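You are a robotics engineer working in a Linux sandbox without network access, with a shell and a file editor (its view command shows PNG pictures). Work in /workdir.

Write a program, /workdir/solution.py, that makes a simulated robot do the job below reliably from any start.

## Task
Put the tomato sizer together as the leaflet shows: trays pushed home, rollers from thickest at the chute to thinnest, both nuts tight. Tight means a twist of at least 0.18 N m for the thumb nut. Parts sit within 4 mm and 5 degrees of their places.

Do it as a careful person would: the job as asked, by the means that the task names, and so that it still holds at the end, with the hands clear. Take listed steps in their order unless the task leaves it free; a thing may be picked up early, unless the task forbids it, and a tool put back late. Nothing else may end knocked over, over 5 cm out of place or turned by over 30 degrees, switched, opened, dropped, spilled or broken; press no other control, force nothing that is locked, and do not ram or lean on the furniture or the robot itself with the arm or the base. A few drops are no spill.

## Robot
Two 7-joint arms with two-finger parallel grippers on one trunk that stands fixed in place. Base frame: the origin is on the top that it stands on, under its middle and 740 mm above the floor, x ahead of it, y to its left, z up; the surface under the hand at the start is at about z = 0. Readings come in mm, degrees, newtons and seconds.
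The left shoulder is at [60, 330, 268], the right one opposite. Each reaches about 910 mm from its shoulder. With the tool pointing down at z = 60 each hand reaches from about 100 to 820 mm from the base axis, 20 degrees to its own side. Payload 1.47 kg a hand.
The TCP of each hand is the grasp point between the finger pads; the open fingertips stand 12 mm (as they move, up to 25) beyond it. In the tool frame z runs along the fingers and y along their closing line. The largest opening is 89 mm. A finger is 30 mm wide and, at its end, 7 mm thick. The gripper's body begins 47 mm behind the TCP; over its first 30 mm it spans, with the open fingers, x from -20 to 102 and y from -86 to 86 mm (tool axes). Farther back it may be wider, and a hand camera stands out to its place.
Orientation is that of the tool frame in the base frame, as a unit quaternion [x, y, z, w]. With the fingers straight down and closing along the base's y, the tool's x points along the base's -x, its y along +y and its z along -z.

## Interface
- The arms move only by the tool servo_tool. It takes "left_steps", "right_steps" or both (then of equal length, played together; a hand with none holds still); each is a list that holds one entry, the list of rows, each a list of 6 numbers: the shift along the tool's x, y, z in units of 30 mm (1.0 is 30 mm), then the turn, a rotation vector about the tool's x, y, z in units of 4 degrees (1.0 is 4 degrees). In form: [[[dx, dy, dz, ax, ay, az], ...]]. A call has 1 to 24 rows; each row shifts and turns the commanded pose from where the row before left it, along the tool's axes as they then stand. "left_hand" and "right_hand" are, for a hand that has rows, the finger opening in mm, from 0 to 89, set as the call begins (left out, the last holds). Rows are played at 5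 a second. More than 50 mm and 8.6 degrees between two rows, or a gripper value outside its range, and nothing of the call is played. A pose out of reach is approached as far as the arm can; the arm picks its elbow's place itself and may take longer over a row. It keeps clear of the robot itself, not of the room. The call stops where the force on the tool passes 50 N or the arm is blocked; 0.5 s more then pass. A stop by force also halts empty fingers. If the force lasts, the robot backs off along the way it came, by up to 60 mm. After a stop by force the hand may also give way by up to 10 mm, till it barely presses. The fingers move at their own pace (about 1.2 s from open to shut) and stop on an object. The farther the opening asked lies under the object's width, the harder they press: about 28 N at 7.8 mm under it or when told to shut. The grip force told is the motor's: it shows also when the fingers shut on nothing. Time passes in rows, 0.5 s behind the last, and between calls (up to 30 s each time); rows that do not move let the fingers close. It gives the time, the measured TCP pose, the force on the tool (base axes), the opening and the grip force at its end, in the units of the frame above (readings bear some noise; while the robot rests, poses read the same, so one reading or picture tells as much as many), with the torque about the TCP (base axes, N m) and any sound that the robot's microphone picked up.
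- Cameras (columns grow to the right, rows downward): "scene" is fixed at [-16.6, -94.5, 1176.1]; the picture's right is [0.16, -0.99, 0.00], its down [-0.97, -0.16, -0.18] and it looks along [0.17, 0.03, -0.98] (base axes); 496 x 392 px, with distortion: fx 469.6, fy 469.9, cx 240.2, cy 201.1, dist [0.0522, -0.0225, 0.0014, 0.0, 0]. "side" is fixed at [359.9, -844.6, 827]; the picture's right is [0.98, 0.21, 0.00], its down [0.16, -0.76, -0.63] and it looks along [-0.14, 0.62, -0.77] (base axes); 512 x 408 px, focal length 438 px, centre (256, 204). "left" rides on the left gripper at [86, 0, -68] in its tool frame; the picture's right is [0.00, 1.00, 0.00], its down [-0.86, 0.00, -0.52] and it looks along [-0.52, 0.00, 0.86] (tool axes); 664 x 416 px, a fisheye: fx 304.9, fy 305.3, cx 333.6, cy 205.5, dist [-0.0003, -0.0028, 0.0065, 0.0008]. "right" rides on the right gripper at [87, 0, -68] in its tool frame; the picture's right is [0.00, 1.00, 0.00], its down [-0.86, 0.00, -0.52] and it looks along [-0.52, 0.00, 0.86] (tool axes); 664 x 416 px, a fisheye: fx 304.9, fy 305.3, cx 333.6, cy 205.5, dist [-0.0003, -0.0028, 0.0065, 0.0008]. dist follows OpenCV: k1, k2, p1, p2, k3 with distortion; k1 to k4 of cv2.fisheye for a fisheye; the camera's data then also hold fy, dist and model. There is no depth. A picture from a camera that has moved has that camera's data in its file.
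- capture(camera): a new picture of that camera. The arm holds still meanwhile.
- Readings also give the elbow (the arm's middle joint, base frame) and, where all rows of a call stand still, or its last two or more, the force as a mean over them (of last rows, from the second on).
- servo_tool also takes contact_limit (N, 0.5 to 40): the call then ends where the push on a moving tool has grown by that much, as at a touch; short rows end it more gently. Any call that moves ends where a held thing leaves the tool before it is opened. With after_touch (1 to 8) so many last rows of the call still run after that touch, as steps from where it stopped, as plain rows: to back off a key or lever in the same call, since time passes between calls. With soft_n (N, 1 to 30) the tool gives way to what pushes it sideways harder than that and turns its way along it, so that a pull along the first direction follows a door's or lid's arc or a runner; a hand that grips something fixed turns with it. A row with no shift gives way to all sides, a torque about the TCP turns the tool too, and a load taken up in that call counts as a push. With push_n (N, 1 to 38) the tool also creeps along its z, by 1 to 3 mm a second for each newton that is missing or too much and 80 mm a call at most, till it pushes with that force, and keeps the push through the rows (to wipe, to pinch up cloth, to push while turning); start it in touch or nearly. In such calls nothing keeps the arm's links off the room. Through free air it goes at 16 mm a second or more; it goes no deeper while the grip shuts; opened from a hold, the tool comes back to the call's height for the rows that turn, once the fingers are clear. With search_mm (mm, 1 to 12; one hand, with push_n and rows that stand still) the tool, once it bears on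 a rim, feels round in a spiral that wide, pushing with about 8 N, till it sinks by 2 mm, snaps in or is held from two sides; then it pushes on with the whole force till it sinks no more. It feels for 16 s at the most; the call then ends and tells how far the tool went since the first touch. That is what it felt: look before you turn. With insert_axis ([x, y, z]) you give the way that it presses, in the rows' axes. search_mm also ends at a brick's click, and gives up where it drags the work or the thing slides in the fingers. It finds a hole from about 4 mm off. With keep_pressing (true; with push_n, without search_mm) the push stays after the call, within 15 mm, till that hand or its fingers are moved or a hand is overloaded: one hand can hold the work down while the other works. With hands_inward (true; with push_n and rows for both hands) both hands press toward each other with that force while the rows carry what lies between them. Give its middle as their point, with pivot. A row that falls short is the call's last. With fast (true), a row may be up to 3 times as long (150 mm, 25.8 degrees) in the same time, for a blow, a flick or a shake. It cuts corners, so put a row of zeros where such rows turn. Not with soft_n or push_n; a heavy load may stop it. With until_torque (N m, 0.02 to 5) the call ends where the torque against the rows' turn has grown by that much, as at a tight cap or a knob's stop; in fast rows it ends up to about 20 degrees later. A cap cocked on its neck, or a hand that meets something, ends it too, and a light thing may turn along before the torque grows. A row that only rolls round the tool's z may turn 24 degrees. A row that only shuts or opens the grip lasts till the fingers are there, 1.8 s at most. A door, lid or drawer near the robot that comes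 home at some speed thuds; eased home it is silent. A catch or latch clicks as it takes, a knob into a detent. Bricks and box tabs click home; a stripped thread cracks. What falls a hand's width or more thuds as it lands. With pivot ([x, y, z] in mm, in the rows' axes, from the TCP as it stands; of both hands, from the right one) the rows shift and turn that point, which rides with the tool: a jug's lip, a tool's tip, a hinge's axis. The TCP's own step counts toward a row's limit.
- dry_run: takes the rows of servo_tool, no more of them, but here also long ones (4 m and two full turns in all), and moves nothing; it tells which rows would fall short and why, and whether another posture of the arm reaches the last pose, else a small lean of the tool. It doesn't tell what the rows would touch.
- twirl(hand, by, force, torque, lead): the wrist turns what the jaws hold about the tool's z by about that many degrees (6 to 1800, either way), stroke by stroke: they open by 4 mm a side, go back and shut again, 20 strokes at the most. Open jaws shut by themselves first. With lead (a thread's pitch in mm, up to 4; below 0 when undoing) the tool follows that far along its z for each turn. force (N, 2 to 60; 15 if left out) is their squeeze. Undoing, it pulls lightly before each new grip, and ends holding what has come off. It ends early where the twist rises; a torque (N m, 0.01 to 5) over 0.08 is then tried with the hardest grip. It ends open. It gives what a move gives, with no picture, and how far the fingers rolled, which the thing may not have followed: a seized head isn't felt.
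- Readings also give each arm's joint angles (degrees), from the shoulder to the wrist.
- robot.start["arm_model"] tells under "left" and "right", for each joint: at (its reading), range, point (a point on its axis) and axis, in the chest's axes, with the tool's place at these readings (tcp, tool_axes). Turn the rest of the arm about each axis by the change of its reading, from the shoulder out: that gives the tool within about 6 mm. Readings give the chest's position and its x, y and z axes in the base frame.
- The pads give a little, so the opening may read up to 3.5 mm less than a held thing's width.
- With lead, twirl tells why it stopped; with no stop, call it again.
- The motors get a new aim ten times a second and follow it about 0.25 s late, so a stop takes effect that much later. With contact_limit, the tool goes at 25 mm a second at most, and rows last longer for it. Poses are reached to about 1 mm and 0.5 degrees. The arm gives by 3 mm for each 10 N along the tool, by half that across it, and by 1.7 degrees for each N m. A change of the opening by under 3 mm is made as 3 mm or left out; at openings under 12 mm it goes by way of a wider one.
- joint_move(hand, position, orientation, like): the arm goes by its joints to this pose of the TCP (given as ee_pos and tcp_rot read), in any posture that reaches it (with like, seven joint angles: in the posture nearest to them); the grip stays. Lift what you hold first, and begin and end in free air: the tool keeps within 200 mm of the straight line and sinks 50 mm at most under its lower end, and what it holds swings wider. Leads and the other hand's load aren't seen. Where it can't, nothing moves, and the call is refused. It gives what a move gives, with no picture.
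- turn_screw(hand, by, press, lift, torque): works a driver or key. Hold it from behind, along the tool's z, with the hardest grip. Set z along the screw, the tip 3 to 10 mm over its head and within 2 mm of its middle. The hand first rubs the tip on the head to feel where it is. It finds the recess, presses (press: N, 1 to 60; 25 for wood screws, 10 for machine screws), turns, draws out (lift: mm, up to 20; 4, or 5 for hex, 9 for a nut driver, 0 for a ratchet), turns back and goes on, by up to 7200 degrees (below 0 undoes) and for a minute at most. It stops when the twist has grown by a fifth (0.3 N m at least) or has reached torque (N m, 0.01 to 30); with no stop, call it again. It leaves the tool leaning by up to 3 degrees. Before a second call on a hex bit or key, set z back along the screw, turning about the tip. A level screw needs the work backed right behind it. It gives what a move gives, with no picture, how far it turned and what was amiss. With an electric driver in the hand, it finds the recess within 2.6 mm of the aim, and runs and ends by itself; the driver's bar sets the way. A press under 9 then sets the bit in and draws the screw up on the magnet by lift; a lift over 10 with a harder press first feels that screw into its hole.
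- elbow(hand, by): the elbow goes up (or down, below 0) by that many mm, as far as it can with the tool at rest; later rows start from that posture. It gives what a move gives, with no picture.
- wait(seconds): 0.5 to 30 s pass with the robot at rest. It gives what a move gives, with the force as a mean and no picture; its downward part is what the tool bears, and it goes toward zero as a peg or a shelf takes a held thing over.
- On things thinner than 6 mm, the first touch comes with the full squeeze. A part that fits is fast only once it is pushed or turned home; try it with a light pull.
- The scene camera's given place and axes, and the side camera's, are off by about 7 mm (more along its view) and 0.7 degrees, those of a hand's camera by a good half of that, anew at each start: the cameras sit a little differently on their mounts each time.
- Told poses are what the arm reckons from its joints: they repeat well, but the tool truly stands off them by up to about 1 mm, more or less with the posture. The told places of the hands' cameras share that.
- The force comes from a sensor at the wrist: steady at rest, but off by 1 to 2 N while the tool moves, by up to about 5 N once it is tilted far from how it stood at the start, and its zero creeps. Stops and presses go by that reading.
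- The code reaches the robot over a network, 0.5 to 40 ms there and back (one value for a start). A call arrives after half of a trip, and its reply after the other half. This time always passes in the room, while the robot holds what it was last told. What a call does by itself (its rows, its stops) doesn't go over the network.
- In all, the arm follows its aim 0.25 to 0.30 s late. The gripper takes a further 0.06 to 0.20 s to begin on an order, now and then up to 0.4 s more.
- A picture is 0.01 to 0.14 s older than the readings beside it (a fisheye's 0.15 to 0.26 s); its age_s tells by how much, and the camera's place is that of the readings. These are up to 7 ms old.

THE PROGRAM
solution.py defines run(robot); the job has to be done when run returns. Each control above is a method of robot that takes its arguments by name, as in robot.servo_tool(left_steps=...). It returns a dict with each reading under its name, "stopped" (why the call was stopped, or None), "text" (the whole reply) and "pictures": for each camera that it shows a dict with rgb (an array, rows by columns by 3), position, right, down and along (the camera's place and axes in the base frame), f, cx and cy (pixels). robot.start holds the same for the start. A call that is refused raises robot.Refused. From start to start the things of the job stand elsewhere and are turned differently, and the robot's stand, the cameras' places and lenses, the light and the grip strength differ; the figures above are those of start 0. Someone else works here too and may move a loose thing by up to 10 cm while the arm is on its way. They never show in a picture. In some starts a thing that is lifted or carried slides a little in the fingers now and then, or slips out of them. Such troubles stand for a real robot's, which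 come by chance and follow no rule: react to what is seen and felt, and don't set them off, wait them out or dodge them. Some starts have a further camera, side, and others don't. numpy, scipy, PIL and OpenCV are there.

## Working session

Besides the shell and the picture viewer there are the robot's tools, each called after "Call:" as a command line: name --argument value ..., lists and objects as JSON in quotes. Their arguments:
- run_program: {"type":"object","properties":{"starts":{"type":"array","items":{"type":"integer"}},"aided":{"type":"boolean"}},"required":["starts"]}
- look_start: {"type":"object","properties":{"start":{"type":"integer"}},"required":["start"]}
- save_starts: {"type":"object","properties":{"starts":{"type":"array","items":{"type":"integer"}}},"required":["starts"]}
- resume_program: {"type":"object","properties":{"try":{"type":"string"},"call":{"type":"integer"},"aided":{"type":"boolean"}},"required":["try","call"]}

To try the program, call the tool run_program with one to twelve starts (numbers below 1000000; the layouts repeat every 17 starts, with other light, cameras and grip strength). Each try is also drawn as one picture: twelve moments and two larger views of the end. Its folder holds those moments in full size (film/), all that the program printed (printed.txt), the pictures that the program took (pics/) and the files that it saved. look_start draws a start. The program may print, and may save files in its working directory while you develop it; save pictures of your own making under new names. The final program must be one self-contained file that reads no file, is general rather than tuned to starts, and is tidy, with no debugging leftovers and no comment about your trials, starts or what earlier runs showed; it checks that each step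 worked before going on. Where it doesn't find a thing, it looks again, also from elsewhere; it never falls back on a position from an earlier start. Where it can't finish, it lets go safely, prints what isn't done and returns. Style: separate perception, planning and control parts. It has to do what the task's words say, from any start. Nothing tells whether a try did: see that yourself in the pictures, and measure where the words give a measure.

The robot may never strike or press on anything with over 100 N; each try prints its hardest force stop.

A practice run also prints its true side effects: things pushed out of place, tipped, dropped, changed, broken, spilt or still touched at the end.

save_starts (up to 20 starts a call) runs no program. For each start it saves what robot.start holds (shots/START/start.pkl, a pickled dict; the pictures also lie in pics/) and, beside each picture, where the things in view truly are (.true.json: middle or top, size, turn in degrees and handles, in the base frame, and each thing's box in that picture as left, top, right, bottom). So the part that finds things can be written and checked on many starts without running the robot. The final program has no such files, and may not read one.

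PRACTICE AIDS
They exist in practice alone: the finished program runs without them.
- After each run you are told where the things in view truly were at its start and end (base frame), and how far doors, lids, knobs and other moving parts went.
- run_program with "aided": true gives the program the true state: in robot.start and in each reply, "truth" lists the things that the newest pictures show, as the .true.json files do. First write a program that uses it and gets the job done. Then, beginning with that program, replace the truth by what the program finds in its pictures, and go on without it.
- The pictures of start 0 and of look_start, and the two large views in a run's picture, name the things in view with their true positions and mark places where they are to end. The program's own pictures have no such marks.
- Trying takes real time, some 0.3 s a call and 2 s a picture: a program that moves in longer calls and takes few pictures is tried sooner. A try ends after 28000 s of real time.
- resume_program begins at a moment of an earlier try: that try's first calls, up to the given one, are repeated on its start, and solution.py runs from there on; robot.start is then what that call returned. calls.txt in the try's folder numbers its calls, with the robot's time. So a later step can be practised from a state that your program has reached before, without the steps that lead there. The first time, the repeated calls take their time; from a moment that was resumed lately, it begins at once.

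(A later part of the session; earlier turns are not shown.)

```bash
cd /workdir && ls && cat build.sh && wc -l src/*.py && cat src/a_base.py src/b_models.py
```

```text
build.sh
dev
pics
runs
shots
solution.py
src
start0
v
#!/bin/bash
cd /workdir
cat src/a_base.py src/b_models.py src/c_see.py src/d_plan.py src/e_arm.py src/f_job.py > dev/sol.py
if [ "$1" = final ]; then grep -v '# DEV$' dev/sol.py > solution.py; else cat dev/sol.py dev/hook.py > solution.py; [ -n "$1" ] && echo "_INJECT = $1" >> solution.py; fi
python -c "import sys;sys.path.insert(0,'/workdir');import solution" && wc -l solution.py
   108 src/a_base.py
   298 src/b_models.py
   607 src/c_see.py
   375 src/d_plan.py
   122 src/e_arm.py
   538 src/f_job.py
  2048 total
"""Assembles the tomato sizer: trays, rollers, keeper bars, thumb nuts.

Units are mm, degrees and newtons. Poses are 4 x 4 matrices in the base frame.
The file has four parts: geometry and models, perception, planning, control.
"""
import collections
import functools
import heapq
import itertools
import re
from dataclasses import dataclass

import cv2
import numpy as np
from scipy import ndimage
from scipy.spatial.transform import Rotation


# =============================================================================
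# Geometry
# =============================================================================

def shift(x=0.0, y=0.0, z=0.0):
    pose = np.eye(4)
    pose[:3, 3] = x, y, z
    return pose


def turn(x=0.0, y=0.0, z=0.0):
    """Rotation given as a rotation vector in degrees."""
    pose = np.eye(4)
    pose[:3, :3] = Rotation.from_rotvec([x, y, z], degrees=True).as_matrix()
    return pose


def step(six):
    return shift(*six[:3]) @ turn(*six[3:])


def six_of(pose):
    return np.r_[pose[:3, 3], Rotation.from_matrix(pose[:3, :3]).as_rotvec(degrees=True)]


def inverse(pose):
    result = np.eye(4)
    result[:3, :3] = pose[:3, :3].T
    result[:3, 3] = -pose[:3, :3].T @ pose[:3, 3]
    return result


def apply(pose, points):
    return np.asarray(points, float) @ pose[:3, :3].T + pose[:3, 3]


def unit(vectors):
    return vectors / np.maximum(np.linalg.norm(vectors, axis=-1, keepdims=True), 1e-9)


def wrap(angle, period=360.0):
    return (angle + period / 2) % period - period / 2


def bearing(vector):
    return float(np.degrees(np.arctan2(vector[1], vector[0])))


def distance(a, b):
    """Level distance between the origins of two poses."""
    return float(np.linalg.norm(a[:2, 3] - b[:2, 3]))


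def slant(pose, axis=2):
    """Angle between one axis of a pose and the vertical."""
    return float(np.degrees(np.arccos(np.clip(pose[2, axis], -1, 1))))


def about(point, rotation):
    return shift(*point) @ rotation @ shift(*-point)


def level_axes(origin, y_axis):
    """Axes with the given y and a level x."""
    axes, x_axis = shift(*origin), unit(np.cross(y_axis, [0, 0, 1]))
    axes[:3, :3] = np.c_[x_axis, y_axis, np.cross(x_axis, y_axis)]
    return axes


DOWN = turn(y=180)


def hand_pose(position, yaw=0.0, pitch=0.0):
    """Fingers down, the camera looking along yaw; pitch swings the fingers that way."""
    return shift(*position) @ turn(z=yaw) @ turn(y=-pitch) @ DOWN


def yaw_and_lean(tool):
    """Splits a tool's orientation into turn(z=yaw) @ turn(*lean) @ DOWN."""
    x, y, z, w = Rotation.from_matrix((tool @ DOWN)[:3, :3]).as_quat()
    yaw = wrap(2 * np.degrees(np.arctan2(z, w)))
    return yaw, six_of(turn(z=-yaw) @ tool @ DOWN)[3:5]


def line(start, end, length, angle=8.0):
    """Poses along the straight way from start to end, the start left out."""
    change = six_of(inverse(start) @ end)
    count = max(1, int(np.ceil(max(np.linalg.norm(change[:3]) / length,
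                                   np.linalg.norm(change[3:]) / angle))))
    return [start @ step(change * (k + 1) / count) for k in range(count)]


# =============================================================================
# Models
# =============================================================================
# The sizer's own axes: origin on the table between the studs, x from the front
# wall to the back wall, y toward the chute. A part's own axes: x along it, z up,
# origin in the middle of its underside (of a roller: on its axis).

WALL_INNER, WALL_OUTER, WALL_HALF, WALL_TOP = 44.0, 60.0, 125.0, 78.0
PLATE_TOP, RAIL_TOP, LINTEL, BAY_EDGE = 4.0, 12.0, 40.0, 86.0
NOTCHES, NOTCH_HALF, AXLE_HEIGHT = (84.0, 28.0, -28.0, -84.0), 6.9, 70.0
BAYS, RAILS = (58.0, 0.0, -58.0), (87.0, 29.0, -29.0, -87.0)
STUD_X, STUD_TOP, PIN_Y, PIN_TOP = 52.0, 98.0, 110.0, 86.0
TRAY_HALF, TAB_END, ROLLER_HALF, BAR_HEIGHT, NUT_HEIGHT = 53.0, 81.0, 42.0, 12.0, 17.0
RACK_HEIGHT = 30.0
HUES = {"red": (0, 10), "orange": (21, 9), "yellow": (45, 12), "green": (136, 22), "blue": (220, 16)}


def box(x, y, z):
    return np.array([sorted(x), sorted(y), sorted(z)], float).T


def box_points(bounds, spacing):
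    """Points on the faces of a box."""
    counts = np.ceil((bounds[1] - bounds[0]) / spacing).astype(int) + 1
    grid = np.array(list(itertools.product(*map(np.linspace, bounds[0], bounds[1], counts))))
    return grid[(np.isclose(grid, bounds[0]) | np.isclose(grid, bounds[1])).any(axis=1)]


def crossing(eye, points, boxes, margin=0.3):
    """Where the rays from eye (0) through points (1) enter and leave each box."""
    rays = points - eye
    rays = np.where(np.abs(rays) < 1e-9, 1e-9, rays)[:, None]
    near, far = (boxes[:, 0] + margin - eye) / rays, (boxes[:, 1] - margin - eye) / rays
    return np.minimum(near, far).max(axis=2), np.maximum(near, far).min(axis=2)


def edge(start, end, spacing, *vectors):
    """Samples of a straight edge: rows of point, direction and the given vectors."""
    start, end = np.array(start, float), np.array(end, float)
    count = max(1, round(np.linalg.norm(end - start) / spacing))
    return [[start + (end - start) * (k + 0.5) / count, unit(end - start), *vectors]
            for k in range(count)]


def prism(section, low, high, spacing, pose=np.eye(4)):
    """Edge samples of an upright convex prism, with the normals of the two faces at each."""
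    rows, up = [], np.array([0.0, 0.0, 1.0])
    following = np.roll(section, -1, axis=0)
    normals = unit(np.cross(np.c_[following - section, np.zeros(len(section))], up))
    for k, (a, b) in enumerate(zip(section, following)):
        rows += edge([*a, low], [*b, low], spacing, normals[k], -up)
        rows += edge([*a, high], [*b, high], spacing, normals[k], up)
        rows += edge([*a, low], [*a, high], spacing, normals[k], normals[k - 1])
    return np.array(rows) @ pose[:3, :3].T + np.array([1, 0, 0, 0])[:, None] * pose[:3, 3]


def circle(radius, count=40):
    angles = np.linspace(0, 2 * np.pi, count, endpoint=False)
    return radius * np.c_[np.cos(angles), np.sin(angles)]


def rectangle(x, y):
    return np.array([[x[0], y[0]], [x[1], y[0]], [x[1], y[1]], [x[0], y[1]]], float)


def rounded(half_x, half_y, radius):
    arc = circle(radius, 12) @ turn(z=15)[:2, :2].T
    return arc + np.sign(arc) * [half_x - radius, half_y - radius]


class Wireframe:
    """Fixed edges, each with the direction toward its brighter side."""

    def __init__(self, rows, boxes=()):
        self.points, self.along, self.brighter = np.array(rows, float).reshape(-1, 3, 3).transpose(1, 0, 2)
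        self.boxes = np.array(boxes).reshape(-1, 2, 3)

    def edges(self, eye):
        enter, leave = crossing(eye, self.points, self.boxes)
        keep = ~((enter < leave) & (enter < 1) & (leave > 0)).any(axis=1)
        return self.points[keep], self.along[keep], self.brighter[keep]


def bore(x, radius, height):
    """Wireframe rows for the rims of an upright hole through a part."""
    return [[(x + radius * c, radius * s, z), (-s, c, 0), (c, s, 0)] for c, s in circle(1.0, 20) for z in (0, height)]


def pierces(eye, points, piece):
    """Which of the rays from eye through points meet a prism."""
    normals = np.unique(piece[:, 2:].reshape(-1, 3).round(4), axis=0)
    room = (piece[:, 0] @ normals.T).max(axis=0) + 0.3 - normals @ eye
    pace = (points - eye) @ normals.T + 1e-9
    return np.where(pace < 0, room / pace, 0).max(axis=1) < np.where(pace > 0, room / pace, np.inf).min(axis=1)


@dataclass(eq=False)
class Kind:
    """A loose part: its prisms and marks for seeing it, its boxes for keeping clear of it.

    sides are the turns by which it can lie on the table, the right way up first.
    """
    name: str
    family: str
    colour: str
    body: np.ndarray
    pieces: list
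    boxes: list
    marks: list
    sides: tuple

    def __post_init__(self):
        self.boxes, self.marks = np.array(self.boxes), Wireframe(self.marks, [self.body])
        self.middle, self.size = self.body.mean(axis=0), np.ptp(self.body, axis=0)
        self.points = np.vstack([box_points(bounds, 8) for bounds in self.boxes])
        self.sides = [self.laid(turn(*angles)) for angles in self.sides]

    def laid(self, pose):
        """The pose shifted so that the part touches the table with its middle over the origin."""
        return shift(*-apply(pose, self.middle)[:2], -apply(pose, self.points)[:, 2].min()) @ pose

    def settled(self, pose):
        """The pose in which the part lies on the table on the side that is most nearly down."""
        up = pose[2, :3]
        if self is NUT and abs(up[2]) < 0.65:
            side = unit(up * [1, 1, 0])
        else:
            side = max((side[2, :3] for side in self.sides), key=up.dot)
        axis = np.cross(pose[:3, :3] @ side, [0, 0, 1])
        angle = np.degrees(np.arctan2(np.linalg.norm(axis), side @ up))
        return shift(*apply(pose, self.middle)[:2]) @ self.laid(turn(*unit(axis) * angle) @ pose)

    def edges(self, eye):
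        """The outline seen from eye: points, directions, and directions into the part."""
        rows = []
        for piece in self.pieces:
            sight = eye - piece[:, 0]
            outline = piece[(piece[:, 2] * sight).sum(axis=1) * (piece[:, 3] * sight).sum(axis=1) < 0]
            for other in self.pieces:
                if other is not piece:
                    outline = outline[~pierces(eye, outline[:, 0], other)]
            rows.append(outline)
        points, along, first, second = np.vstack(rows).transpose(1, 0, 2)
        return points, along, -(first + second)


def steps_round(radius):
    """Half sides of three rectangles that together fill a circle."""
    return radius * np.array([[1, 0.33], [0.76, 0.76], [0.33, 1]])


def tray_kind(colour):
    body = box((-TRAY_HALF, TRAY_HALF), (-25, 25), (0, 34))
    pieces = [prism(rounded(TRAY_HALF, 24.8, 4.6), 3.5, 34, 4),
              prism(rectangle((1 - TAB_END, -TRAY_HALF), (-4.5, 4.5)), 12, 32, 3)]
    rim = [row for s in (-1, 1) for row in edge((-45, s * 22.3, 34), (45, s * 22.3, 34), 6, (0, s, 0))
           + edge((s * 50.3, -18, 34), (s * 50.3, 18, 34), 6, (s, 0, 0))]
    return Kind(f"{colour} tray", "tray", colour, body, pieces, [body, box((-TAB_END, -TRAY_HALF), (-5, 5), (12, 32))],
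                rim, ((0, 0, 0), (90, 0, 0), (-90, 0, 0), (180, 0, 0)))


def roller_kind(name, radius):
    length = -ROLLER_HALF, ROLLER_HALF
    piece = prism(circle(radius - 0.15), 0.5 - ROLLER_HALF, ROLLER_HALF - 0.5, 4, turn(y=90))
    return Kind(f"{name} roller", "roller", "blue", box(length, (-radius, radius), (-radius, radius)), [piece],
                [box(length, (-y, y), (-z, z)) for y, z in steps_round(radius)] + AXLES, [], ((0, 0, 0),))


def bar_kind():
    body = box((-125, 125), (-8, 8), (0, BAR_HEIGHT))
    holes = bore(0, 3.6, BAR_HEIGHT) + bore(PIN_Y, 3.2, BAR_HEIGHT) + bore(-PIN_Y, 3.2, BAR_HEIGHT)
    return Kind("keeper bar", "bar", "orange", body, [prism(rectangle((-124.6, 124.6), (-7.9, 7.9)), 0.4, BAR_HEIGHT, 3)],
                [body], holes, ((0, 0, 0), (90, 0, 0), (-90, 0, 0)))


def nut_kind():
    pieces = [prism(circle(13.4), 5.2, 16.8, 3), prism(circle(7.9, 24), 0.2, 5.2, 3)]
    boxes = [box((-x, x), (-y, y), (5, NUT_HEIGHT)) for x, y in steps_round(13.5)] + [box((-7, 7), (-7, 7), (0, 5))]
    return Kind("thumb nut", "nut", "black", box((-13.5, 13.5), (-13.5, 13.5), (0, NUT_HEIGHT)), pieces, boxes,
                bore(0, 4.0, NUT_HEIGHT), ((0, 0, 0), (180, 0, 0)))


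AXLES = [box((s * ROLLER_HALF, s * 62), (-4, 4), (-4, 4)) for s in (-1, 1)]
TRAYS = [tray_kind(colour) for colour in ("green", "yellow", "red")]
ROLLERS = [roller_kind(*entry) for entry in (("thickest", 20.0), ("thick", 17.0), ("thin", 14.0), ("thinnest", 11.0))]
BAR, NUT = bar_kind(), nut_kind()
COLOUR_GROUPS = [[kind] for kind in TRAYS] + [ROLLERS, [BAR], [NUT]]


def wall_tops():
    """The stretches in y of the flat wall tops between the notches."""
    ends = sorted([-WALL_HALF, WALL_HALF] + [y + s * NOTCH_HALF for y in NOTCHES for s in (-1, 1)])
    return list(zip(ends[::2], ends[1::2]))


CHUTE = [box((-28, 28), (142, 148), (PLATE_TOP, 95)), box((-42, 42), (127, 144), (81, 94)),
         box((-42, 42), (144, 160), (90, 104)), box((-42, 42), (160, 176), (100, 113))]
CHUTE += [box((s * 40, s * 43), y, z) for s in (-1, 1)
          for y, z in (((124, 150), (84, 117)), ((150, 177), (97, 134)))]
WALLS = [box((s * WALL_INNER, s * WALL_OUTER), (-WALL_HALF, WALL_HALF), (PLATE_TOP, WALL_TOP))
         for s in (-1, 1)]
POSTS = [box((s * STUD_X - 3, s * STUD_X + 3), (y - 3, y + 3), (WALL_TOP, top))
         for s in (-1, 1) for y, top in ((-PIN_Y, PIN_TOP), (0, STUD_TOP), (PIN_Y, PIN_TOP))]
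SIZER_BOXES = np.array(CHUTE + WALLS + POSTS + [box((-85, 70), (-158, 158), (0, PLATE_TOP))])
RACK_BOXES = np.array([box((s * 44, s * 54), (-110, 110), (0, RACK_HEIGHT + 4)) for s in (-1, 1)]
                      + [box((-60, 60), (-110, 110), (0, 5))])


def sizer_wireframe(covers=()):
    """The sizer's edges; covers are the boxes of the parts that are on it."""
    x_axis, y_axis, z_axis = np.eye(3)
    rows, boxes = [], CHUTE + list(covers)
    for s in (-1, 1):
        inner, outer = s * WALL_INNER, s * WALL_OUTER
        boxes.append(box((inner, outer), (-WALL_HALF, WALL_HALF), (PLATE_TOP, AXLE_HEIGHT - 4)))
        for low, high in wall_tops():
            rows += edge((inner, low + 2, WALL_TOP), (inner, high - 2, WALL_TOP), 6, s * x_axis)
            rows += edge((outer, low + 2, WALL_TOP), (outer, high - 2, WALL_TOP), 6, -s * x_axis)
            rows += edge((inner + 2 * s, low, WALL_TOP), (outer - 2 * s, low, WALL_TOP), 4, y_axis)
            rows += edge((inner + 2 * s, high, WALL_TOP), (outer - 2 * s, high, WALL_TOP), 4, -y_axis)
            boxes.append(box((inner, outer), (low, high), (PLATE_TOP, WALL_TOP)))
        rows += edge((-WALL_OUTER, s * BAY_EDGE, PLATE_TOP + 3), (-WALL_OUTER, s * BAY_EDGE, LINTEL - 2),
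                     4, s * y_axis)
        for y in RAILS:
            rows += edge((-40, y + 3 * s, RAIL_TOP), (40, y + 3 * s, RAIL_TOP), 10, -s * y_axis)
    rows += edge((-WALL_OUTER, -BAY_EDGE + 4, LINTEL), (-WALL_OUTER, BAY_EDGE - 4, LINTEL), 6, z_axis)
    rows += edge((WALL_INNER, -120, PLATE_TOP), (WALL_INNER, 120, PLATE_TOP), 12, z_axis)
    return Wireframe(rows, boxes)


SURROUNDINGS = np.array([box((350, 450), (-900, 900), (0, 900)), box((-450, 350), (-900, -570), (0, 50)),
                         box((-450, 350), (530, 1500), (0, 100)), box((60, 350), (530, 1500), (0, 280))])
SHEET = shift(z=6) @ turn(y=30)
SHEET_BOXES = np.array([box((0, 45), (-210, 210), (0, 297)), box((45, 140), (-210, 210), (70, 190))])


def leaflet_wireframe(spacing):
    """The outline of the leaflet in the axes of its sheet, which leans back on a stand."""
    _, y_axis, z_axis = np.eye(3)
    return Wireframe(edge((0, -205, 0), (0, 205, 0), spacing, z_axis)
                     + edge((0, -205, 297), (0, 205, 297), spacing, -z_axis)
                     + edge((0, -210, 5), (0, -210, 292), spacing, y_axis)
                     + edge((0, 210, 5), (0, 210, 292), spacing, -y_axis))


HAND_CAMERA = shift(86.7, 0, -68) @ turn(z=90) @ turn(x=-31.14)


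def tip_reach(gap):
    """How far the fingertips stand beyond the TCP at an opening."""
    return float(np.interp(gap, [0, 10, 28, 40, 60, 75, 89], [24.2, 25.0, 24.9, 24.0, 21.1, 17.4, 12.2]))


def gripper_boxes(gap):
    """The gripper in its tool axes: fingers, links, body, camera."""
    half, tip, knee, boxes = gap / 2, tip_reach(gap), 57 + 0.33 * gap, []
    for s in (-1, 1):
        boxes += [box((-15, 15), (s * half, s * (half + 7)), (tip - 8, tip)),
                  box((-15, 15), (s * half, s * (half + 13.6)), (tip - 41, tip - 8)),
                  box((-14, 14), (s * half * 0.9, s * (half + 21)), (tip - 52, tip - 41)),
                  box((-10, 10), (s * half * 0.8, s * (half + knee + 17) / 2), (tip - 64, tip - 48)),
                  box((-8, 8), (s * 30, s * knee), (tip - 100, tip - 60))]
    return boxes + [box((-22, 22), (-54, 54), (-100, -49)), box((-38, 38), (-52, 52), (-200, -100)),
                    box((-60, -34), (-22, 22), (-124, -77)), box((74, 109), (-16, 16), (-101, -58)),
                    box((34, 80), (-6, 6), (-128, -88))]


def finger_wireframe(gap):
    """The outline of the wide open fingers as the hand's own camera sees it."""
    x_axis, y_axis, z_axis = np.eye(3)
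    rows = []
    for s in (-1, 1):
        pad = s * gap / 2
        rows += edge((-14.4, pad, -22), (-14.4, pad, 6), 2, -x_axis)
        rows += edge((-10, pad, 10.45), (10, pad, 10.45), 2, z_axis)
        rows += edge((15, pad + s * 2.6, 10.5), (15, pad + s * 6, 10.5), 0.6, z_axis)
        rows += edge((15, pad + s * 7.6, -3), (15, pad + s * 7.6, 9), 1.5, s * y_axis)
    return Wireframe(rows)


@dataclass(eq=False)
class Seat:
    """Where a part belongs, in the sizer's axes."""
    name: str
    kind: Kind
    home: np.ndarray


SIDES = (("back", STUD_X), ("front", -STUD_X))
STEPS = [
    [Seat(kind.name, kind, shift(WALL_INNER - TRAY_HALF, y, PLATE_TOP)) for kind, y in zip(TRAYS, BAYS)],
    [Seat(kind.name, kind, shift(0, y, AXLE_HEIGHT)) for kind, y in zip(ROLLERS, NOTCHES)],
    [Seat(f"{side} keeper bar", BAR, shift(x, 0, WALL_TOP) @ turn(z=90)) for side, x in SIDES],
    [Seat(f"{side} thumb nut", NUT, shift(x, 0, WALL_TOP + BAR_HEIGHT)) for side, x in SIDES],
]
SEATS = [seat for seats in STEPS for seat in seats]
```

```bash
cd /workdir && cat src/c_see.py
```

```text
# =============================================================================
# Perception
# =============================================================================

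class View:
    """One picture and its camera. A hand camera rides at mount on the tool."""

    def __init__(self, picture, tool=None, gap=None, mount=None):
        self.picture, self.tool, self.gap, self.mount = picture, tool, gap, mount
        if tool is None:
            self.pose = shift(*picture["position"])
            axes = np.array([picture["right"], picture["down"], picture["along"]], float).T
            self.pose[:3, :3] = Rotation.from_matrix(axes).as_matrix()
        else:
            self.pose = tool @ mount
        self.focal = np.array([picture["f"], picture.get("fy", picture["f"])])
        self.centre = np.array([picture["cx"], picture["cy"]])
        rgb = picture["rgb"].astype(np.float32)
        plain = rgb[(rgb.min(axis=2) > 30) & (rgb.max(axis=2) < 240)]
        self.rgb = cv2.GaussianBlur(rgb / np.median(plain / plain.mean(axis=1)[:, None], axis=0), (0, 0), 0.7)
        self.grey = self.rgb.mean(axis=2)
        self.level = float(np.median(plain))
        self.hsv = cv2.cvtColor(self.rgb, cv2.COLOR_RGB2HSV)
        self._cache = {}

    def pixels(self, points):
        """Projects points that are given in the camera's axes."""
        k = self.picture.get("dist")
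        if self.picture.get("model") == "fisheye":
            radius = np.maximum(np.linalg.norm(points[..., :2], axis=-1), 1e-9)
            t = np.minimum(np.arctan2(radius, points[..., 2]), 1.5)
            bent = t * (1 + k[0] * t ** 2 + k[1] * t ** 4 + k[2] * t ** 6 + k[3] * t ** 8)
            return self.centre + self.focal * points[..., :2] * (bent / radius)[..., None]
        flat = points[..., :2] / np.maximum(points[..., 2:], 1e-3)
        if k is not None:
            r2 = np.minimum((flat ** 2).sum(axis=-1, keepdims=True), 1.0)
            flat = flat * (1 + k[0] * r2 + k[1] * r2 ** 2)
        return self.centre + self.focal * flat

    def project(self, points):
        return self.pixels(apply(inverse(self.pose), points))

    def rays(self, pixels):
        """Lines of sight in base axes, leaving the small lens distortion aside."""
        flat = (pixels - self.centre) / self.focal
        if self.picture.get("model") == "fisheye":
            angle = np.linalg.norm(flat, axis=-1, keepdims=True)
            return np.c_[unit(flat) * np.sin(angle), np.cos(angle)] @ self.pose[:3, :3].T
        return unit(np.c_[flat, np.ones(len(flat))]) @ self.pose[:3, :3].T

    def scale(self, point):
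        """Pixels per mm at a point."""
        return self.focal[0] / np.linalg.norm(point - self.pose[:3, 3])

    @staticmethod
    def sample(image, pixels):
        """Image values at a two-dimensional array of pixel positions; zero outside."""
        return cv2.remap(image, pixels.astype(np.float32), None, cv2.INTER_LINEAR)

    def plan(self, image, grid):
        """The image as it falls on the points of a level grid."""
        return self.sample(image, self.project(grid))

    def usable(self, fingers=False):
        """1 where the picture shows the room: inside the lens's circle and not on the gripper."""
        if ("usable", fingers) not in self._cache:
            mask = np.zeros(self.grey.shape, np.float32)
            mask[3:-3, 3:-3] = 1
            if self.tool is not None:
                rows, columns = np.indices(mask.shape)
                mask[np.hypot(columns - self.centre[0], rows - self.centre[1]) > 1.08 * self.focal[0]] = 0
                if not fingers:
                    for bounds in gripper_boxes(self.gap)[:-4]:
                        corners = self.project(apply(self.tool, box_points(bounds, 25)))
                        hull = cv2.convexHull(np.round(corners).astype(np.int32))
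                        cv2.fillConvexPoly(mask, hull, 0)
                    mask = cv2.erode(mask, np.ones((5, 5)))
            self._cache["usable", fingers] = mask
        return self._cache["usable", fingers]

    def mask(self, colour):
        """1 where the picture has that colour."""
        if colour not in self._cache:
            hue, saturation, value = cv2.split(self.hsv)
            if colour == "black":
                around = cv2.blur(cv2.morphologyEx(self.grey, cv2.MORPH_CLOSE, np.ones((101, 101))), (31, 31))
                found = (value < 0.55 * np.minimum(around, 1.15 * self.level)) & (saturation < 0.4)
            else:
                middle, spread = HUES[colour]
                found = (np.abs(wrap(hue - middle)) < spread) & (saturation > 0.36) & (value * saturation > 9)
            self._cache[colour] = found.astype(np.float32)
        return self._cache[colour]

    def channel(self, colour):
        """An image that steps up from the background onto a thing of that colour."""
        if colour is None:
            return self.grey
        if colour == "black":
            return -self.hsv[..., 2]
        pure = cv2.cvtColor(np.float32([[[HUES[colour][0], 1, 1]]]), cv2.COLOR_HSV2RGB)[0, 0]
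        return self.rgb @ unit(pure - pure.mean())


@dataclass
class Term:
    """A model seen in a view. place maps the unknowns to its pose in the camera's axes."""
    view: View
    model: object
    place: object
    colour: str = None
    fingers: bool = False

    def match(self, unknowns, reach):
        """Looks across each model edge for the nearest clear edge in the picture."""
        view, pose = self.view, self.place(unknowns)
        points, along, inward = self.model.edges(inverse(pose)[:3, 3])
        spot = view.pixels(apply(pose, points))
        tangent = unit(view.pixels(apply(pose, points + 0.2 * along)) - spot)
        normal = tangent[:, ::-1] * [1, -1]
        normal *= np.sign(((view.pixels(apply(pose, points + 0.2 * inward)) - spot) * normal).sum(axis=1))[:, None]
        self.expected, self.shown = 0, 0.0
        self.points, self.spot, self.normal, self.weight = points[:0], spot[:0], normal[:0], np.zeros(0)
        if not len(points):
            return
        seen = view.sample(view.usable(self.fingers), spot[:, None])[:, 0] > 0.99
        self.expected, self.shown = int(seen.sum()), float(seen.mean())
        if not seen.any():
            return
        points, spot, tangent, normal = points[seen], spot[seen], tangent[seen], normal[seen]
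        offsets = np.arange(-reach - 1.5, reach + 1.6, 0.5)
        across = spot[:, None] + offsets[:, None] * normal[:, None]
        image = view.channel(self.colour)
        profile = sum(view.sample(image, across + k * tangent[:, None]) for k in (-1, 0, 1)) / 3
        slope = (profile[:, 4:] - profile[:, :-4]) / 2
        offsets, across = offsets[2:-2], across[:, 2:-2]
        score = slope * np.exp(-offsets ** 2 / (6 * reach ** 2))
        score[:, 1:-1] *= (slope[:, 1:-1] >= slope[:, 2:]) & (slope[:, 1:-1] >= slope[:, :-2])
        if self.colour in HUES:
            mask = view.mask(self.colour)
            score *= view.sample(mask, across + 2.5 * normal[:, None]) > 0.5
            score *= view.sample(mask, across - 3.0 * normal[:, None]) < 0.5
        if not self.fingers:
            score *= view.sample(view.usable(), across) > 0.99
        best, rows = score[:, 1:-1].argmax(axis=1) + 1, np.arange(len(points))
        before, peak, after = (slope[rows, best + k] for k in (-1, 0, 1))
        offset = offsets[best] + 0.25 * np.clip((after - before) / np.maximum(2 * peak - before - after, 1e-6), -1, 1)
        found = score[rows, best] > 1.5
        self.points, self.normal = points[found], normal[found]
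        self.spot = (spot + offset[:, None] * normal)[found]
        self.weight = np.minimum(peak[found] / 7, 1.0)

    def errors(self, unknowns):
        spot = self.view.pixels(apply(self.place(unknowns), self.points))
        return ((spot - self.spot) * self.normal).sum(axis=1)

    def support(self, unknowns, tolerance=1.3):
        """The share of the visible edges that the picture confirms."""
        return float((np.abs(self.errors(unknowns)) < tolerance).sum() / max(self.expected, 8))


def fit(terms, spread, reaches):
    """Robust least squares on edge distances; spread is each unknown's prior deviation."""
    spread = np.array(spread, float)
    unknowns, free = np.zeros(len(spread)), np.flatnonzero(spread)
    prior = np.diag(spread[free] ** -2)
    nudges = 1e-3 * np.eye(len(spread))[free]

    def errors(values):
        return np.concatenate([term.errors(values) for term in terms])

    for reach in reaches:
        for term in terms:
            term.match(unknowns, reach)
        trust = np.concatenate([term.weight for term in terms]) ** 2
        now = errors(unknowns)
        slopes = np.array([errors(unknowns + nudge) - now for nudge in nudges]).T / 1e-3
        for _ in range(3):
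            weighted = slopes.T * trust / (1 + (3 * now / reach) ** 2)
            change = np.linalg.solve(weighted @ slopes + prior, weighted @ now + prior @ unknowns[free])
            unknowns[free] -= change
            now = now - slopes @ change
    return unknowns


def level_grid(x, y, z, cell):
    """Points of a level grid; rows run along x, columns along y."""
    xs, ys = np.meshgrid(np.arange(*x, cell), np.arange(*y, cell), indexing="ij")
    return np.dstack([xs, ys, np.full(xs.shape, float(z))])


def gradient(image):
    image = cv2.GaussianBlur(image, (0, 0), 0.7)
    return np.dstack([cv2.Sobel(image, -1, 1, 0), cv2.Sobel(image, -1, 0, 1)]) / 8


def find_sizer(view):
    """The rough pose of the sizer, told by its notched wall tops, and a score from 0 to 1."""
    grid = level_grid((50, 750), (-850, 850), WALL_TOP + 2, 2.0)
    slopes = gradient(np.log(view.plan(view.rgb.min(axis=2), grid) + 10))
    slopes /= np.linalg.norm(slopes, axis=2, keepdims=True) + 0.02
    patch = level_grid((-100, 101), (-150, 151), 0, 2.0)
    best = 0.0, None
    for yaw in range(-30, 31, 2):
        x, y, _ = np.moveaxis(apply(turn(z=-yaw), patch), 2, 0)
        inside = np.minimum(np.minimum(abs(x) - WALL_INNER, WALL_OUTER - abs(x)), WALL_HALF - abs(y))
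        inside = np.minimum(inside, np.abs(y[..., None] - NOTCHES).min(axis=2) - NOTCH_HALF)
        template = gradient(np.clip(inside / 2 + 0.5, 0, 1).astype(np.float32))
        template /= np.linalg.norm(template, axis=2).sum()
        _, score, _, (column, row) = cv2.minMaxLoc(cv2.matchTemplate(slopes, template, cv2.TM_CCORR))
        if score > best[0]:
            best = score, shift(*(grid[row, column] - patch[0, 0])[:2]) @ turn(z=yaw)
    return best


def scan(views, model, poses, offsets, width, fingers=False):
    """Tries a wireframe at each pose and offset. Gives the pose with the clearest edges."""
    best = -np.inf, None
    for pose in poses:
        points = apply(pose, model.points) + offsets[:, None]
        across = width * model.brighter @ pose[:3, :3].T
        score = 0
        for view, camera in views:
            bright, dark = (view.pixels(apply(inverse(camera), points + s * across)) for s in (1, -1))
            rise = np.log((view.sample(view.grey, bright) + 8) / (view.sample(view.grey, dark) + 8))
            seen = view.sample(view.usable(fingers), bright) * view.sample(view.usable(fingers), dark)
            score = score + (np.tanh(rise / (0.8 if fingers else 0.1)) * seen).mean(axis=1)
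        if score.max() > best[0]:
            best = score.max(), shift(*offsets[score.argmax()]) @ pose
    return best[1]


def mount_by_fingers(views):
    """Where a hand's camera sits on the tool, told by the outline of the open fingers."""
    model = finger_wireframe(views[0].gap)
    offsets = np.array(list(itertools.product(np.arange(-12, 12.1, 1.5), np.arange(-9, 9.1, 1.0),
                                              np.arange(-15, 15.1, 1.5))))
    tool = scan([(view, HAND_CAMERA) for view in views], model, [np.eye(4)], offsets, 1.2, fingers=True)
    mount = inverse(tool) @ HAND_CAMERA
    terms = [Term(view, model, lambda x: inverse(mount @ step(x)), fingers=True) for view in views]
    return mount @ step(fit(terms, [3, 3, 3, 0.3, 0.3, 0.3], (4, 3, 2)))


def calibrate(views, sizer, covers=()):
    """Fits the camera's mount and the sizer's pose to some views of one hand. Gives both and the support."""
    mount, frame, fingers = views[0].mount, sizer_wireframe(covers), finger_wireframe(views[0].gap)

    def frame_in(view, k):
        def place(x):
            slack = x[12 + 6 * k:18 + 6 * k]
            camera = shift(*slack[:3]) @ view.tool @ mount @ step(x[6:12]) @ turn(*slack[3:])
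            return inverse(camera) @ sizer @ step(x[:6])
        return place

    terms = [Term(view, frame, frame_in(view, k)) for k, view in enumerate(views)]
    own = [Term(view, fingers, lambda x: inverse(mount @ step(x[6:12])), fingers=True) for view in views]
    spread = [12, 12, 1, 0, 0, 2] + [2, 2, 2, 0.5, 0.5, 0.5] + [0.3, 0.3, 0.3, 0.07, 0.07, 0.07] * len(views)
    x = fit(terms + own, spread, (9, 6, 4, 3, 2, 2))
    return mount @ step(x[6:12]), sizer @ step(x[:6]), np.mean([term.support(x) for term in terms])


def find_leaflet(view, sizer):
    """The pose of the leaflet's sheet behind the sizer, or None."""
    offsets = level_grid((70, 260), (-140, 141), 0, 4.0).reshape(-1, 3) @ sizer[:3, :3].T
    poses = [sizer @ turn(z=yaw) @ SHEET for yaw in range(-20, 21, 2)]
    foot = scan([(view, view.pose)], leaflet_wireframe(25), poses, offsets, 4.0) @ inverse(SHEET)
    term = Term(view, leaflet_wireframe(8), lambda x: inverse(view.pose) @ foot @ step(x) @ SHEET)
    x = fit([term], [5, 5, 0, 0, 0, 2], (5, 3, 2))
    return foot @ step(x) @ SHEET if term.support(x, 2.0) > 0.45 else None


@dataclass(eq=False)
class Thing:
    """A part at a pose, with the shares of its outline and of its marks that pictures confirmed."""
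    kind: Kind
    pose: np.ndarray
    support: float = 1.0
    marked: float = 0.5
    shown: float = 1.0
    quality: float = 0.0

    @property
    def middle(self):
        return apply(self.pose, self.kind.middle)

    @property
    def ends(self):
        return apply(self.pose, self.kind.middle + np.outer([-0.5, 0.5], [self.kind.size[0], 0, 0]))

    @property
    def points(self):
        return apply(self.pose, self.kind.points)

    @property
    def solid(self):
        return self.pose, self.kind.boxes

    @property
    def lowest(self):
        return self.points[:, 2].min()

    @property
    def merit(self):
        return self.support + 0.4 * self.marked

    @property
    def laid_out(self):
        """Whether it lies so that it can go straight to its seat."""
        return slant(self.pose) < 20 if self.kind.family == "roller" else slant(self.pose) < 4 and self.lowest < 1

    def overlaps(self, other):
        return (np.abs(apply(inverse(self.pose), other.middle) - self.kind.middle) < self.kind.size / 2).all()


def hidden(eye, points, solids):
    """Which points lie behind one of the solids, which are pairs of a pose and boxes."""
    result = np.zeros(len(points), bool)
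< truncated lines 319-354 >
... reach (mm) of where it is thought to be.

    spread tells how far it may shift and turn in the given axes (else level ones at its middle).
    """
    kind, axes = thing.kind, shift(*thing.middle) if axes is None else axes
    if kind.family == "roller":
        cover = Cover(cover.solids + [(thing.pose, np.array(AXLES))], cover.alike)
    if kind is NUT and abs(thing.pose[2, 2]) > 0.99:
        spread = (*spread[:5], 0)
    own, scale = inverse(axes) @ thing.pose, np.mean([view.scale(thing.middle) for view in views])
    widest, tolerance = max(reach * scale, 3.0), max(1.0, 0.7 * scale)

    def terms(model, colour):
        return [Term(view, Exposed(model, thing.pose, cover),
                     lambda x, toward=inverse(view.pose) @ axes: toward @ step(x) @ own, colour) for view in views]

    def support(group):
        expected = [term.expected for term in group]
        return np.dot([term.support(x, tolerance) for term in group], expected) / max(sum(expected), 1)

    outlines, marks = terms(kind, kind.colour), terms(kind.marks, None)
    x = fit(outlines + marks * int(scale > 1.1 and kind.family != "tray"), spread,
            np.geomspace(widest, 2.0, 3 + int(np.log2(widest))))
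    for term in marks:
        term.match(x, 2.0)
    steepness = -unit(thing.middle - views[0].pose[:3, 3])[2]
    return Thing(kind, axes @ step(x) @ own, support(outlines),
                 support(marks) if sum(term.expected for term in marks) > 6 else 0.5,
                 max(term.shown for term in outlines), support(outlines) ** 2 * steepness * np.sqrt(scale))


def find_in_hand(view, thing, cover, lifted):
    """Fits a held part. Still on its ground it may lie off centre; lifted it may have sunk or tilted."""
    axes = level_axes(apply(view.tool, [0, 0, 17]), view.tool[:3, 1])
    if lifted:
        spread = {"nut": (0, 0.2, 5, 0, 0, 0), "bar": (0, 0.2, 5, 0, 5, 0.3)}.get(thing.kind.family, (1, 0.2, 5, 0, 5, 0.3))
        starts = [shift(z=z) @ turn(y=tilt * spread[4]) for z, tilt in ((0, 0), (-5, 0), (-3, 1.5), (-3, -1.5))]
    else:
        spread, starts = (5, 0.2, 0, 0, 0, 0.3), [shift(x=x) for x in (0, 6, -6)]
    fits = [refit([view], Thing(thing.kind, axes @ start @ inverse(axes) @ thing.pose), 4, cover, spread, axes)
            for start in starts]
    return max(fits, key=lambda fitted: fitted.merit + 0.05 * (fitted is fits[0]))


def patches(view, colour, height):
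    """Patches of a colour, taken to lie at that height: pose along the patch, length, width."""
    mask = cv2.morphologyEx((view.mask(colour) * view.usable()).astype(np.uint8), cv2.MORPH_OPEN, np.ones((3, 3)))
    eye = view.pose[:3, 3]
    for contour in cv2.findContours(mask, cv2.RETR_EXTERNAL, cv2.CHAIN_APPROX_NONE)[0]:
        rays = view.rays(contour[:, 0].astype(float))
        if len(rays) < 14 or rays[:, 2].max() > -0.25:
            continue
        outline = eye + rays * (height - eye[2]) / rays[:, 2:]
        centre, (length, width), heading = cv2.minAreaRect(outline[:, :2].astype(np.float32))
        if length < width:
            length, width, heading = width, length, heading + 90
        yield shift(*centre) @ turn(z=heading), length, width


def identify(view, kinds, place, length, width, racked):
    """The part, of one of these kinds and the right way up, that a patch shows whole; else None."""
    fits = []
    for kind in kinds:
        low, high = kind.boxes.min(axis=(0, 1)), kind.boxes.max(axis=(0, 1))
        tab = low[0] + high[0]
        if 0.85 * (kind.size[0] - tab) < length < 1.2 * (kind.size[0] - tab) + 25 and -0.4 < width / kind.size[1] - 1 < 2:
            for heading in (0, 180) if tab else (0,):
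                pose = place @ turn(z=heading) @ shift(x=-tab / 2) @ (shift(z=RACK_HEIGHT) if racked else kind.sides[0])
                walls = [(pose @ shift(z=-RACK_HEIGHT), RACK_BOXES[:2])] if racked else []
                fits.append(refit([view], Thing(kind, pose), 12, Cover(walls, [])))
    best = max(fits, key=lambda thing: thing.merit, default=None)
    return best if best and best.support > 0.72 and best.shown > 0.75 else None


class Carving:
    """The room round a place, in cells: where several views show a colour, and where they rule it out."""
    CELL = 4.0

    def __init__(self, views, colour, near, cover):
        self.corner = np.r_[near[:2] - 180, -6.0]
        cells = np.moveaxis(np.indices((91, 91, 40)), 0, 3) * self.CELL + self.corner
        flat = cells.reshape(len(cells), -1, 3)
        shown = np.array([view.plan(view.mask(colour), flat).ravel() > 0.5 for view in views])
        clear = np.array([view.plan(view.usable(), flat).ravel() > 0.99 for view in views])
        points, fresh = flat.reshape(-1, 3), shown & clear
        wanted = np.flatnonzero(fresh.any(axis=0))
        for k, view in enumerate(views):
            clear[k, wanted] &= ~cover.hides(view.pose[:3, 3], points[wanted])
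            fresh[k, wanted] &= clear[k, wanted] & ~cover.confuses(view.pose[:3, 3], points[wanted])
        empty = ((clear & ~shown).any(axis=0) | (points[:, 2] < 0)).reshape(cells.shape[:3])
        filled = (fresh.sum(axis=0) >= 2).reshape(empty.shape) & ~empty
        self.field = ndimage.gaussian_filter(filled - ndimage.distance_transform_edt(empty).clip(0, 8) / 2, 0.7)
        labels, _ = ndimage.label(ndimage.binary_dilation(filled))
        sizes = np.bincount(labels[filled], minlength=1)
        self.lumps = [cells[filled & (labels == label)] for label in np.argsort(-sizes)[:4] if sizes[label] > 25]

    def best_pose(self, kind, lump):
        """The pose in which a part best fills a lump, by a narrowing random search."""
        chance, points = np.random.default_rng(0), (kind.points - kind.middle)[::len(kind.points) // 120 + 1]
        places, turns = lump[chance.integers(len(lump), size=2000)], Rotation.random(2000, 0)
        for scatter in np.geomspace(15, 1, 14):
            spots = (places[:, None] + points @ turns.as_matrix().transpose(0, 2, 1) - self.corner) / self.CELL
            score = ndimage.map_coordinates(self.field, np.moveaxis(spots, 2, 0), order=1, cval=-1).mean(axis=1)
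            order = np.argsort(-score)
            pose = shift(*places[order[0]]) @ turn(*turns[order[0]].as_rotvec(degrees=True))
            kept, noise = np.tile(order[:80], 10), chance.normal(0, scatter, (2, 800, 3)) * (np.arange(800) >= 80)[:, None]
            places, turns = places[kept] + 0.6 * noise[0], Rotation.from_rotvec(noise[1], degrees=True) * turns[kept]
        return pose @ shift(*-kind.middle)


def tidy_pose(kind, pose):
    """Of the poses that look the same, the most upright; a round part gets a level y."""
    up = pose[2, :3]
    angles = {"roller": (-bearing(up[:0:-1]), 0, 0), "nut": (0, 0, bearing(up)), "bar": (180 * (up[2] < 0), 0, 0)}
    return pose @ about(kind.middle, turn(*angles.get(kind.family, (0, 0, 0))))


def locate(views, kind, near, cover):
    """A part that may lie anywhere near a place and any way up, from several views; else None."""
    variants = {"tray": [turn(z=z) @ turn(x=x) for z in (0, 180) for x in (0, 90, 180, 270)],
                "bar": [turn(x=x) for x in (0, 45, 90, 135)], "roller": [np.eye(4)],
                "nut": [turn(z=z) @ turn(x=x) for x, z in ((0, 0), (180, 0), (90, 0), (90, 90), (90, 180), (90, 270))]}
    carving = Carving(views, kind.colour, near, cover)
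    for lump in carving.lumps:
        rough, fits = carving.best_pose(kind, lump), []
        for variant in variants[kind.family]:
            thing = Thing(kind, rough @ about(kind.middle, variant))
            for reach in (7, 3):
                thing = refit(views, thing, reach, cover, (8, 8, 8, 12, 12, 12))
            thing.pose = tidy_pose(kind, thing.pose)
            flat = Thing(kind, kind.settled(thing.pose))
            if abs(flat.middle[2] - thing.middle[2]) < 5:
                fits.append((0.08, refit(views, flat, 3, cover)))
            if thing.lowest > -3:
                fits.append((0.0, thing))
        _, best = max(fits, key=lambda entry: entry[0] + entry[1].merit, default=(0, None))
        if best: dbg('  locate', kind.name, len(views), len(lump), best.middle, round(slant(best.pose)), round(best.lowest, 1), round(best.support, 2), round(best.marked, 2), round(best.shown, 2), sorted({(round(b + t.merit, 2), round(slant(t.pose))) for b, t in fits})[::-1][:4])  # DEV
        if best and best.support > 0.6 and best.shown > 0.3:
            best.quality = np.inf
            return best
    return None


class Scene:
    """What is known of the table: the sizer, the leaflet, the rack and the parts.

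    upset holds the colours of which a part has fallen; one view doesn't tell how these lie.
    """
    WORK_AREA = box((-400, 340), (-560, 510), (-50, 200))
    MAST = np.eye(4), np.array([box((-50, 50), (-50, 50), (0, 1000))])
    UNSEEN = np.array([box((90, 350), (-260, 260), (0, 130)), box((160, 350), (-260, 260), (130, 270))])

    def __init__(self, shoulders):
        self.sizer = self.leaflet = self.rack = None
        self.loose, self.fitted, self.hints, self.upset = [], {}, [], set()
        self.rack_filled = 0
        self.columns = [(shift(*at), np.array([box((-55, 55), (-55, 55), (0, 400))])) for at in shoulders]

    def fixtures(self):
        """Until the leaflet has been seen, all the room behind the sizer counts as taken."""
        leaflet = (self.sizer, self.UNSEEN) if self.leaflet is None else (self.leaflet, SHEET_BOXES)
        solids = [self.MAST, (self.sizer, SIZER_BOXES), (self.sizer, SURROUNDINGS), leaflet, (self.rack, RACK_BOXES)]
        return [solid for solid in solids if solid[0] is not None]

    def things(self, without=None):
        return [thing for thing in self.loose + list(self.fitted.values()) if thing is not without]

    def solids(self, without=None):
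        return self.fixtures() + [thing.solid for thing in self.things(without)]

    def cover(self, colour, without=None):
        alike = [(thing.pose, thing.kind.boxes + [[-2.5], [2.5]]) for thing in self.things(without)
                 if thing.kind.colour == colour]
        alike += [(self.leaflet, SHEET_BOXES), (self.rack if colour == "black" else None, RACK_BOXES)]
        return Cover([solid for solid in self.solids(without) + self.columns if solid[1] is not self.UNSEEN],
                     [solid for solid in alike if solid[0] is not None])

    def within(self, point):
        local = apply(inverse(self.sizer), point)
        return (self.WORK_AREA[0] < local).all() and (local < self.WORK_AREA[1]).all()

    def known(self, kind):
        return [thing for thing in self.loose if thing.kind is kind]

    def missing(self, kind):
        return sum(seat.kind is kind for seat in SEATS) > sum(thing.kind is kind for thing in self.things())

    def forget(self, thing):
        self.loose = [other for other in self.loose if other is not thing]

    def hint(self, kind, point):
        self.hints.insert(0, (kind.colour, shift(*point[:2]), kind.size[0] * kind.size[1]))

    def gone(self, view, thing):
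        """Whether the view shows the place of a thing without it."""
        eye = view.pose[:3, 3]
        outline = apply(thing.pose, thing.kind.edges(apply(inverse(thing.pose), eye))[0])
        points = 0.7 * outline + 0.3 * thing.middle
        pixels = view.project(points)[:, None]
        seen = view.sample(view.usable(), pixels)[:, 0] > 0.99
        seen &= ~self.cover(thing.kind.colour, thing).hides(eye, points)
        return (unit(thing.middle - eye)[2] < -0.5 and seen.mean() > 0.6
                and view.sample(view.mask(thing.kind.colour), pixels)[seen].mean() < 0.2)

    def notice(self, view):
        """Takes over what a view shows of the loose parts. Patches that it can't name become hints."""
        eye, close = view.pose[:3, 3], view.tool is not None
        self.loose = [thing for thing in self.loose if not (close and self.gone(view, thing))]
        for kinds in COLOUR_GROUPS:
            colour, kinds = kinds[0].colour, [kind for kind in kinds if self.missing(kind) or self.known(kind)]
            explained = [solid for solid in [(self.leaflet, SHEET_BOXES)] if self.leaflet is not None]
            explained += [(thing.pose, thing.kind.boxes + [[-4], [4]]) for thing in self.fitted.values()
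                          if thing.kind.colour == colour]
            for place, length, width in patches(view, colour, kinds[0].size[2] / 2) if kinds else ():
                centre = apply(place, [0, 0, kinds[0].size[2] / 2])
                if not self.within(centre) or hidden(eye, centre[None], explained)[0]:
                    continue
                thing = close and colour not in self.upset and identify(view, kinds, place, length, width, self.racked(kinds, centre))
                if thing:
                    self.add(thing)
                elif width > 0.4 * kinds[-1].size[1] and length < 1.5 * kinds[0].size[0] + 60:
                    self.hints.append((colour, place, length * width))
        self.find_rack()

    def racked(self, kinds, point):
        """Whether a part seen at a point is to be taken as a roller in the rack."""
        return kinds[0].family == "roller" and (
            self.rack_filled < len(ROLLERS) or (np.abs(apply(inverse(self.rack), point)[:2]) < [45, 125]).all())

    def add(self, thing):
        """Takes a part over, unless it is known better already or would have to lie inside the sizer."""
        single = thing.kind.family in ("tray", "roller")
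        rivals = [old for old in self.loose if old.kind.colour == thing.kind.colour
                  and (old.overlaps(thing) or single and old.kind is thing.kind)]
        inside = (np.abs(apply(inverse(self.sizer), thing.middle)[:2]) < [WALL_OUTER, WALL_HALF]).all()
        if thing.quality == np.inf or not inside and all(thing.quality > old.quality or not old.overlaps(thing) for old in rivals):
            self.loose = [old for old in self.loose if old not in rivals] + [thing]

    def leads(self, kind):
        """Places where an unnamed patch of a part's colour was seen, the likeliest first."""
        area = kind.size[0] * kind.size[1]
        hints = sorted((hint for hint in self.hints if hint[0] == kind.colour),
                       key=lambda hint: abs(np.log(hint[2] / area)))
        taken = [shift(*thing.middle) for thing in self.things() if thing.kind.colour == kind.colour]
        for _, place, _ in hints:
            if all(distance(place, other) > 20 for other in taken):
                yield place[:3, 3]

    def find_rack(self):
        racked = [thing for thing in self.loose
                  if thing.kind.family == "roller" and abs(thing.pose[2, 3] - RACK_HEIGHT) < 2]
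        if len(racked) >= max(self.rack_filled, 1) and "blue" not in self.upset:
            centre = np.mean([thing.pose[:2, 3] for thing in racked], axis=0)
            self.rack, self.rack_filled = shift(*centre) @ turn(z=bearing(racked[0].pose[:, 0])), len(racked)
```

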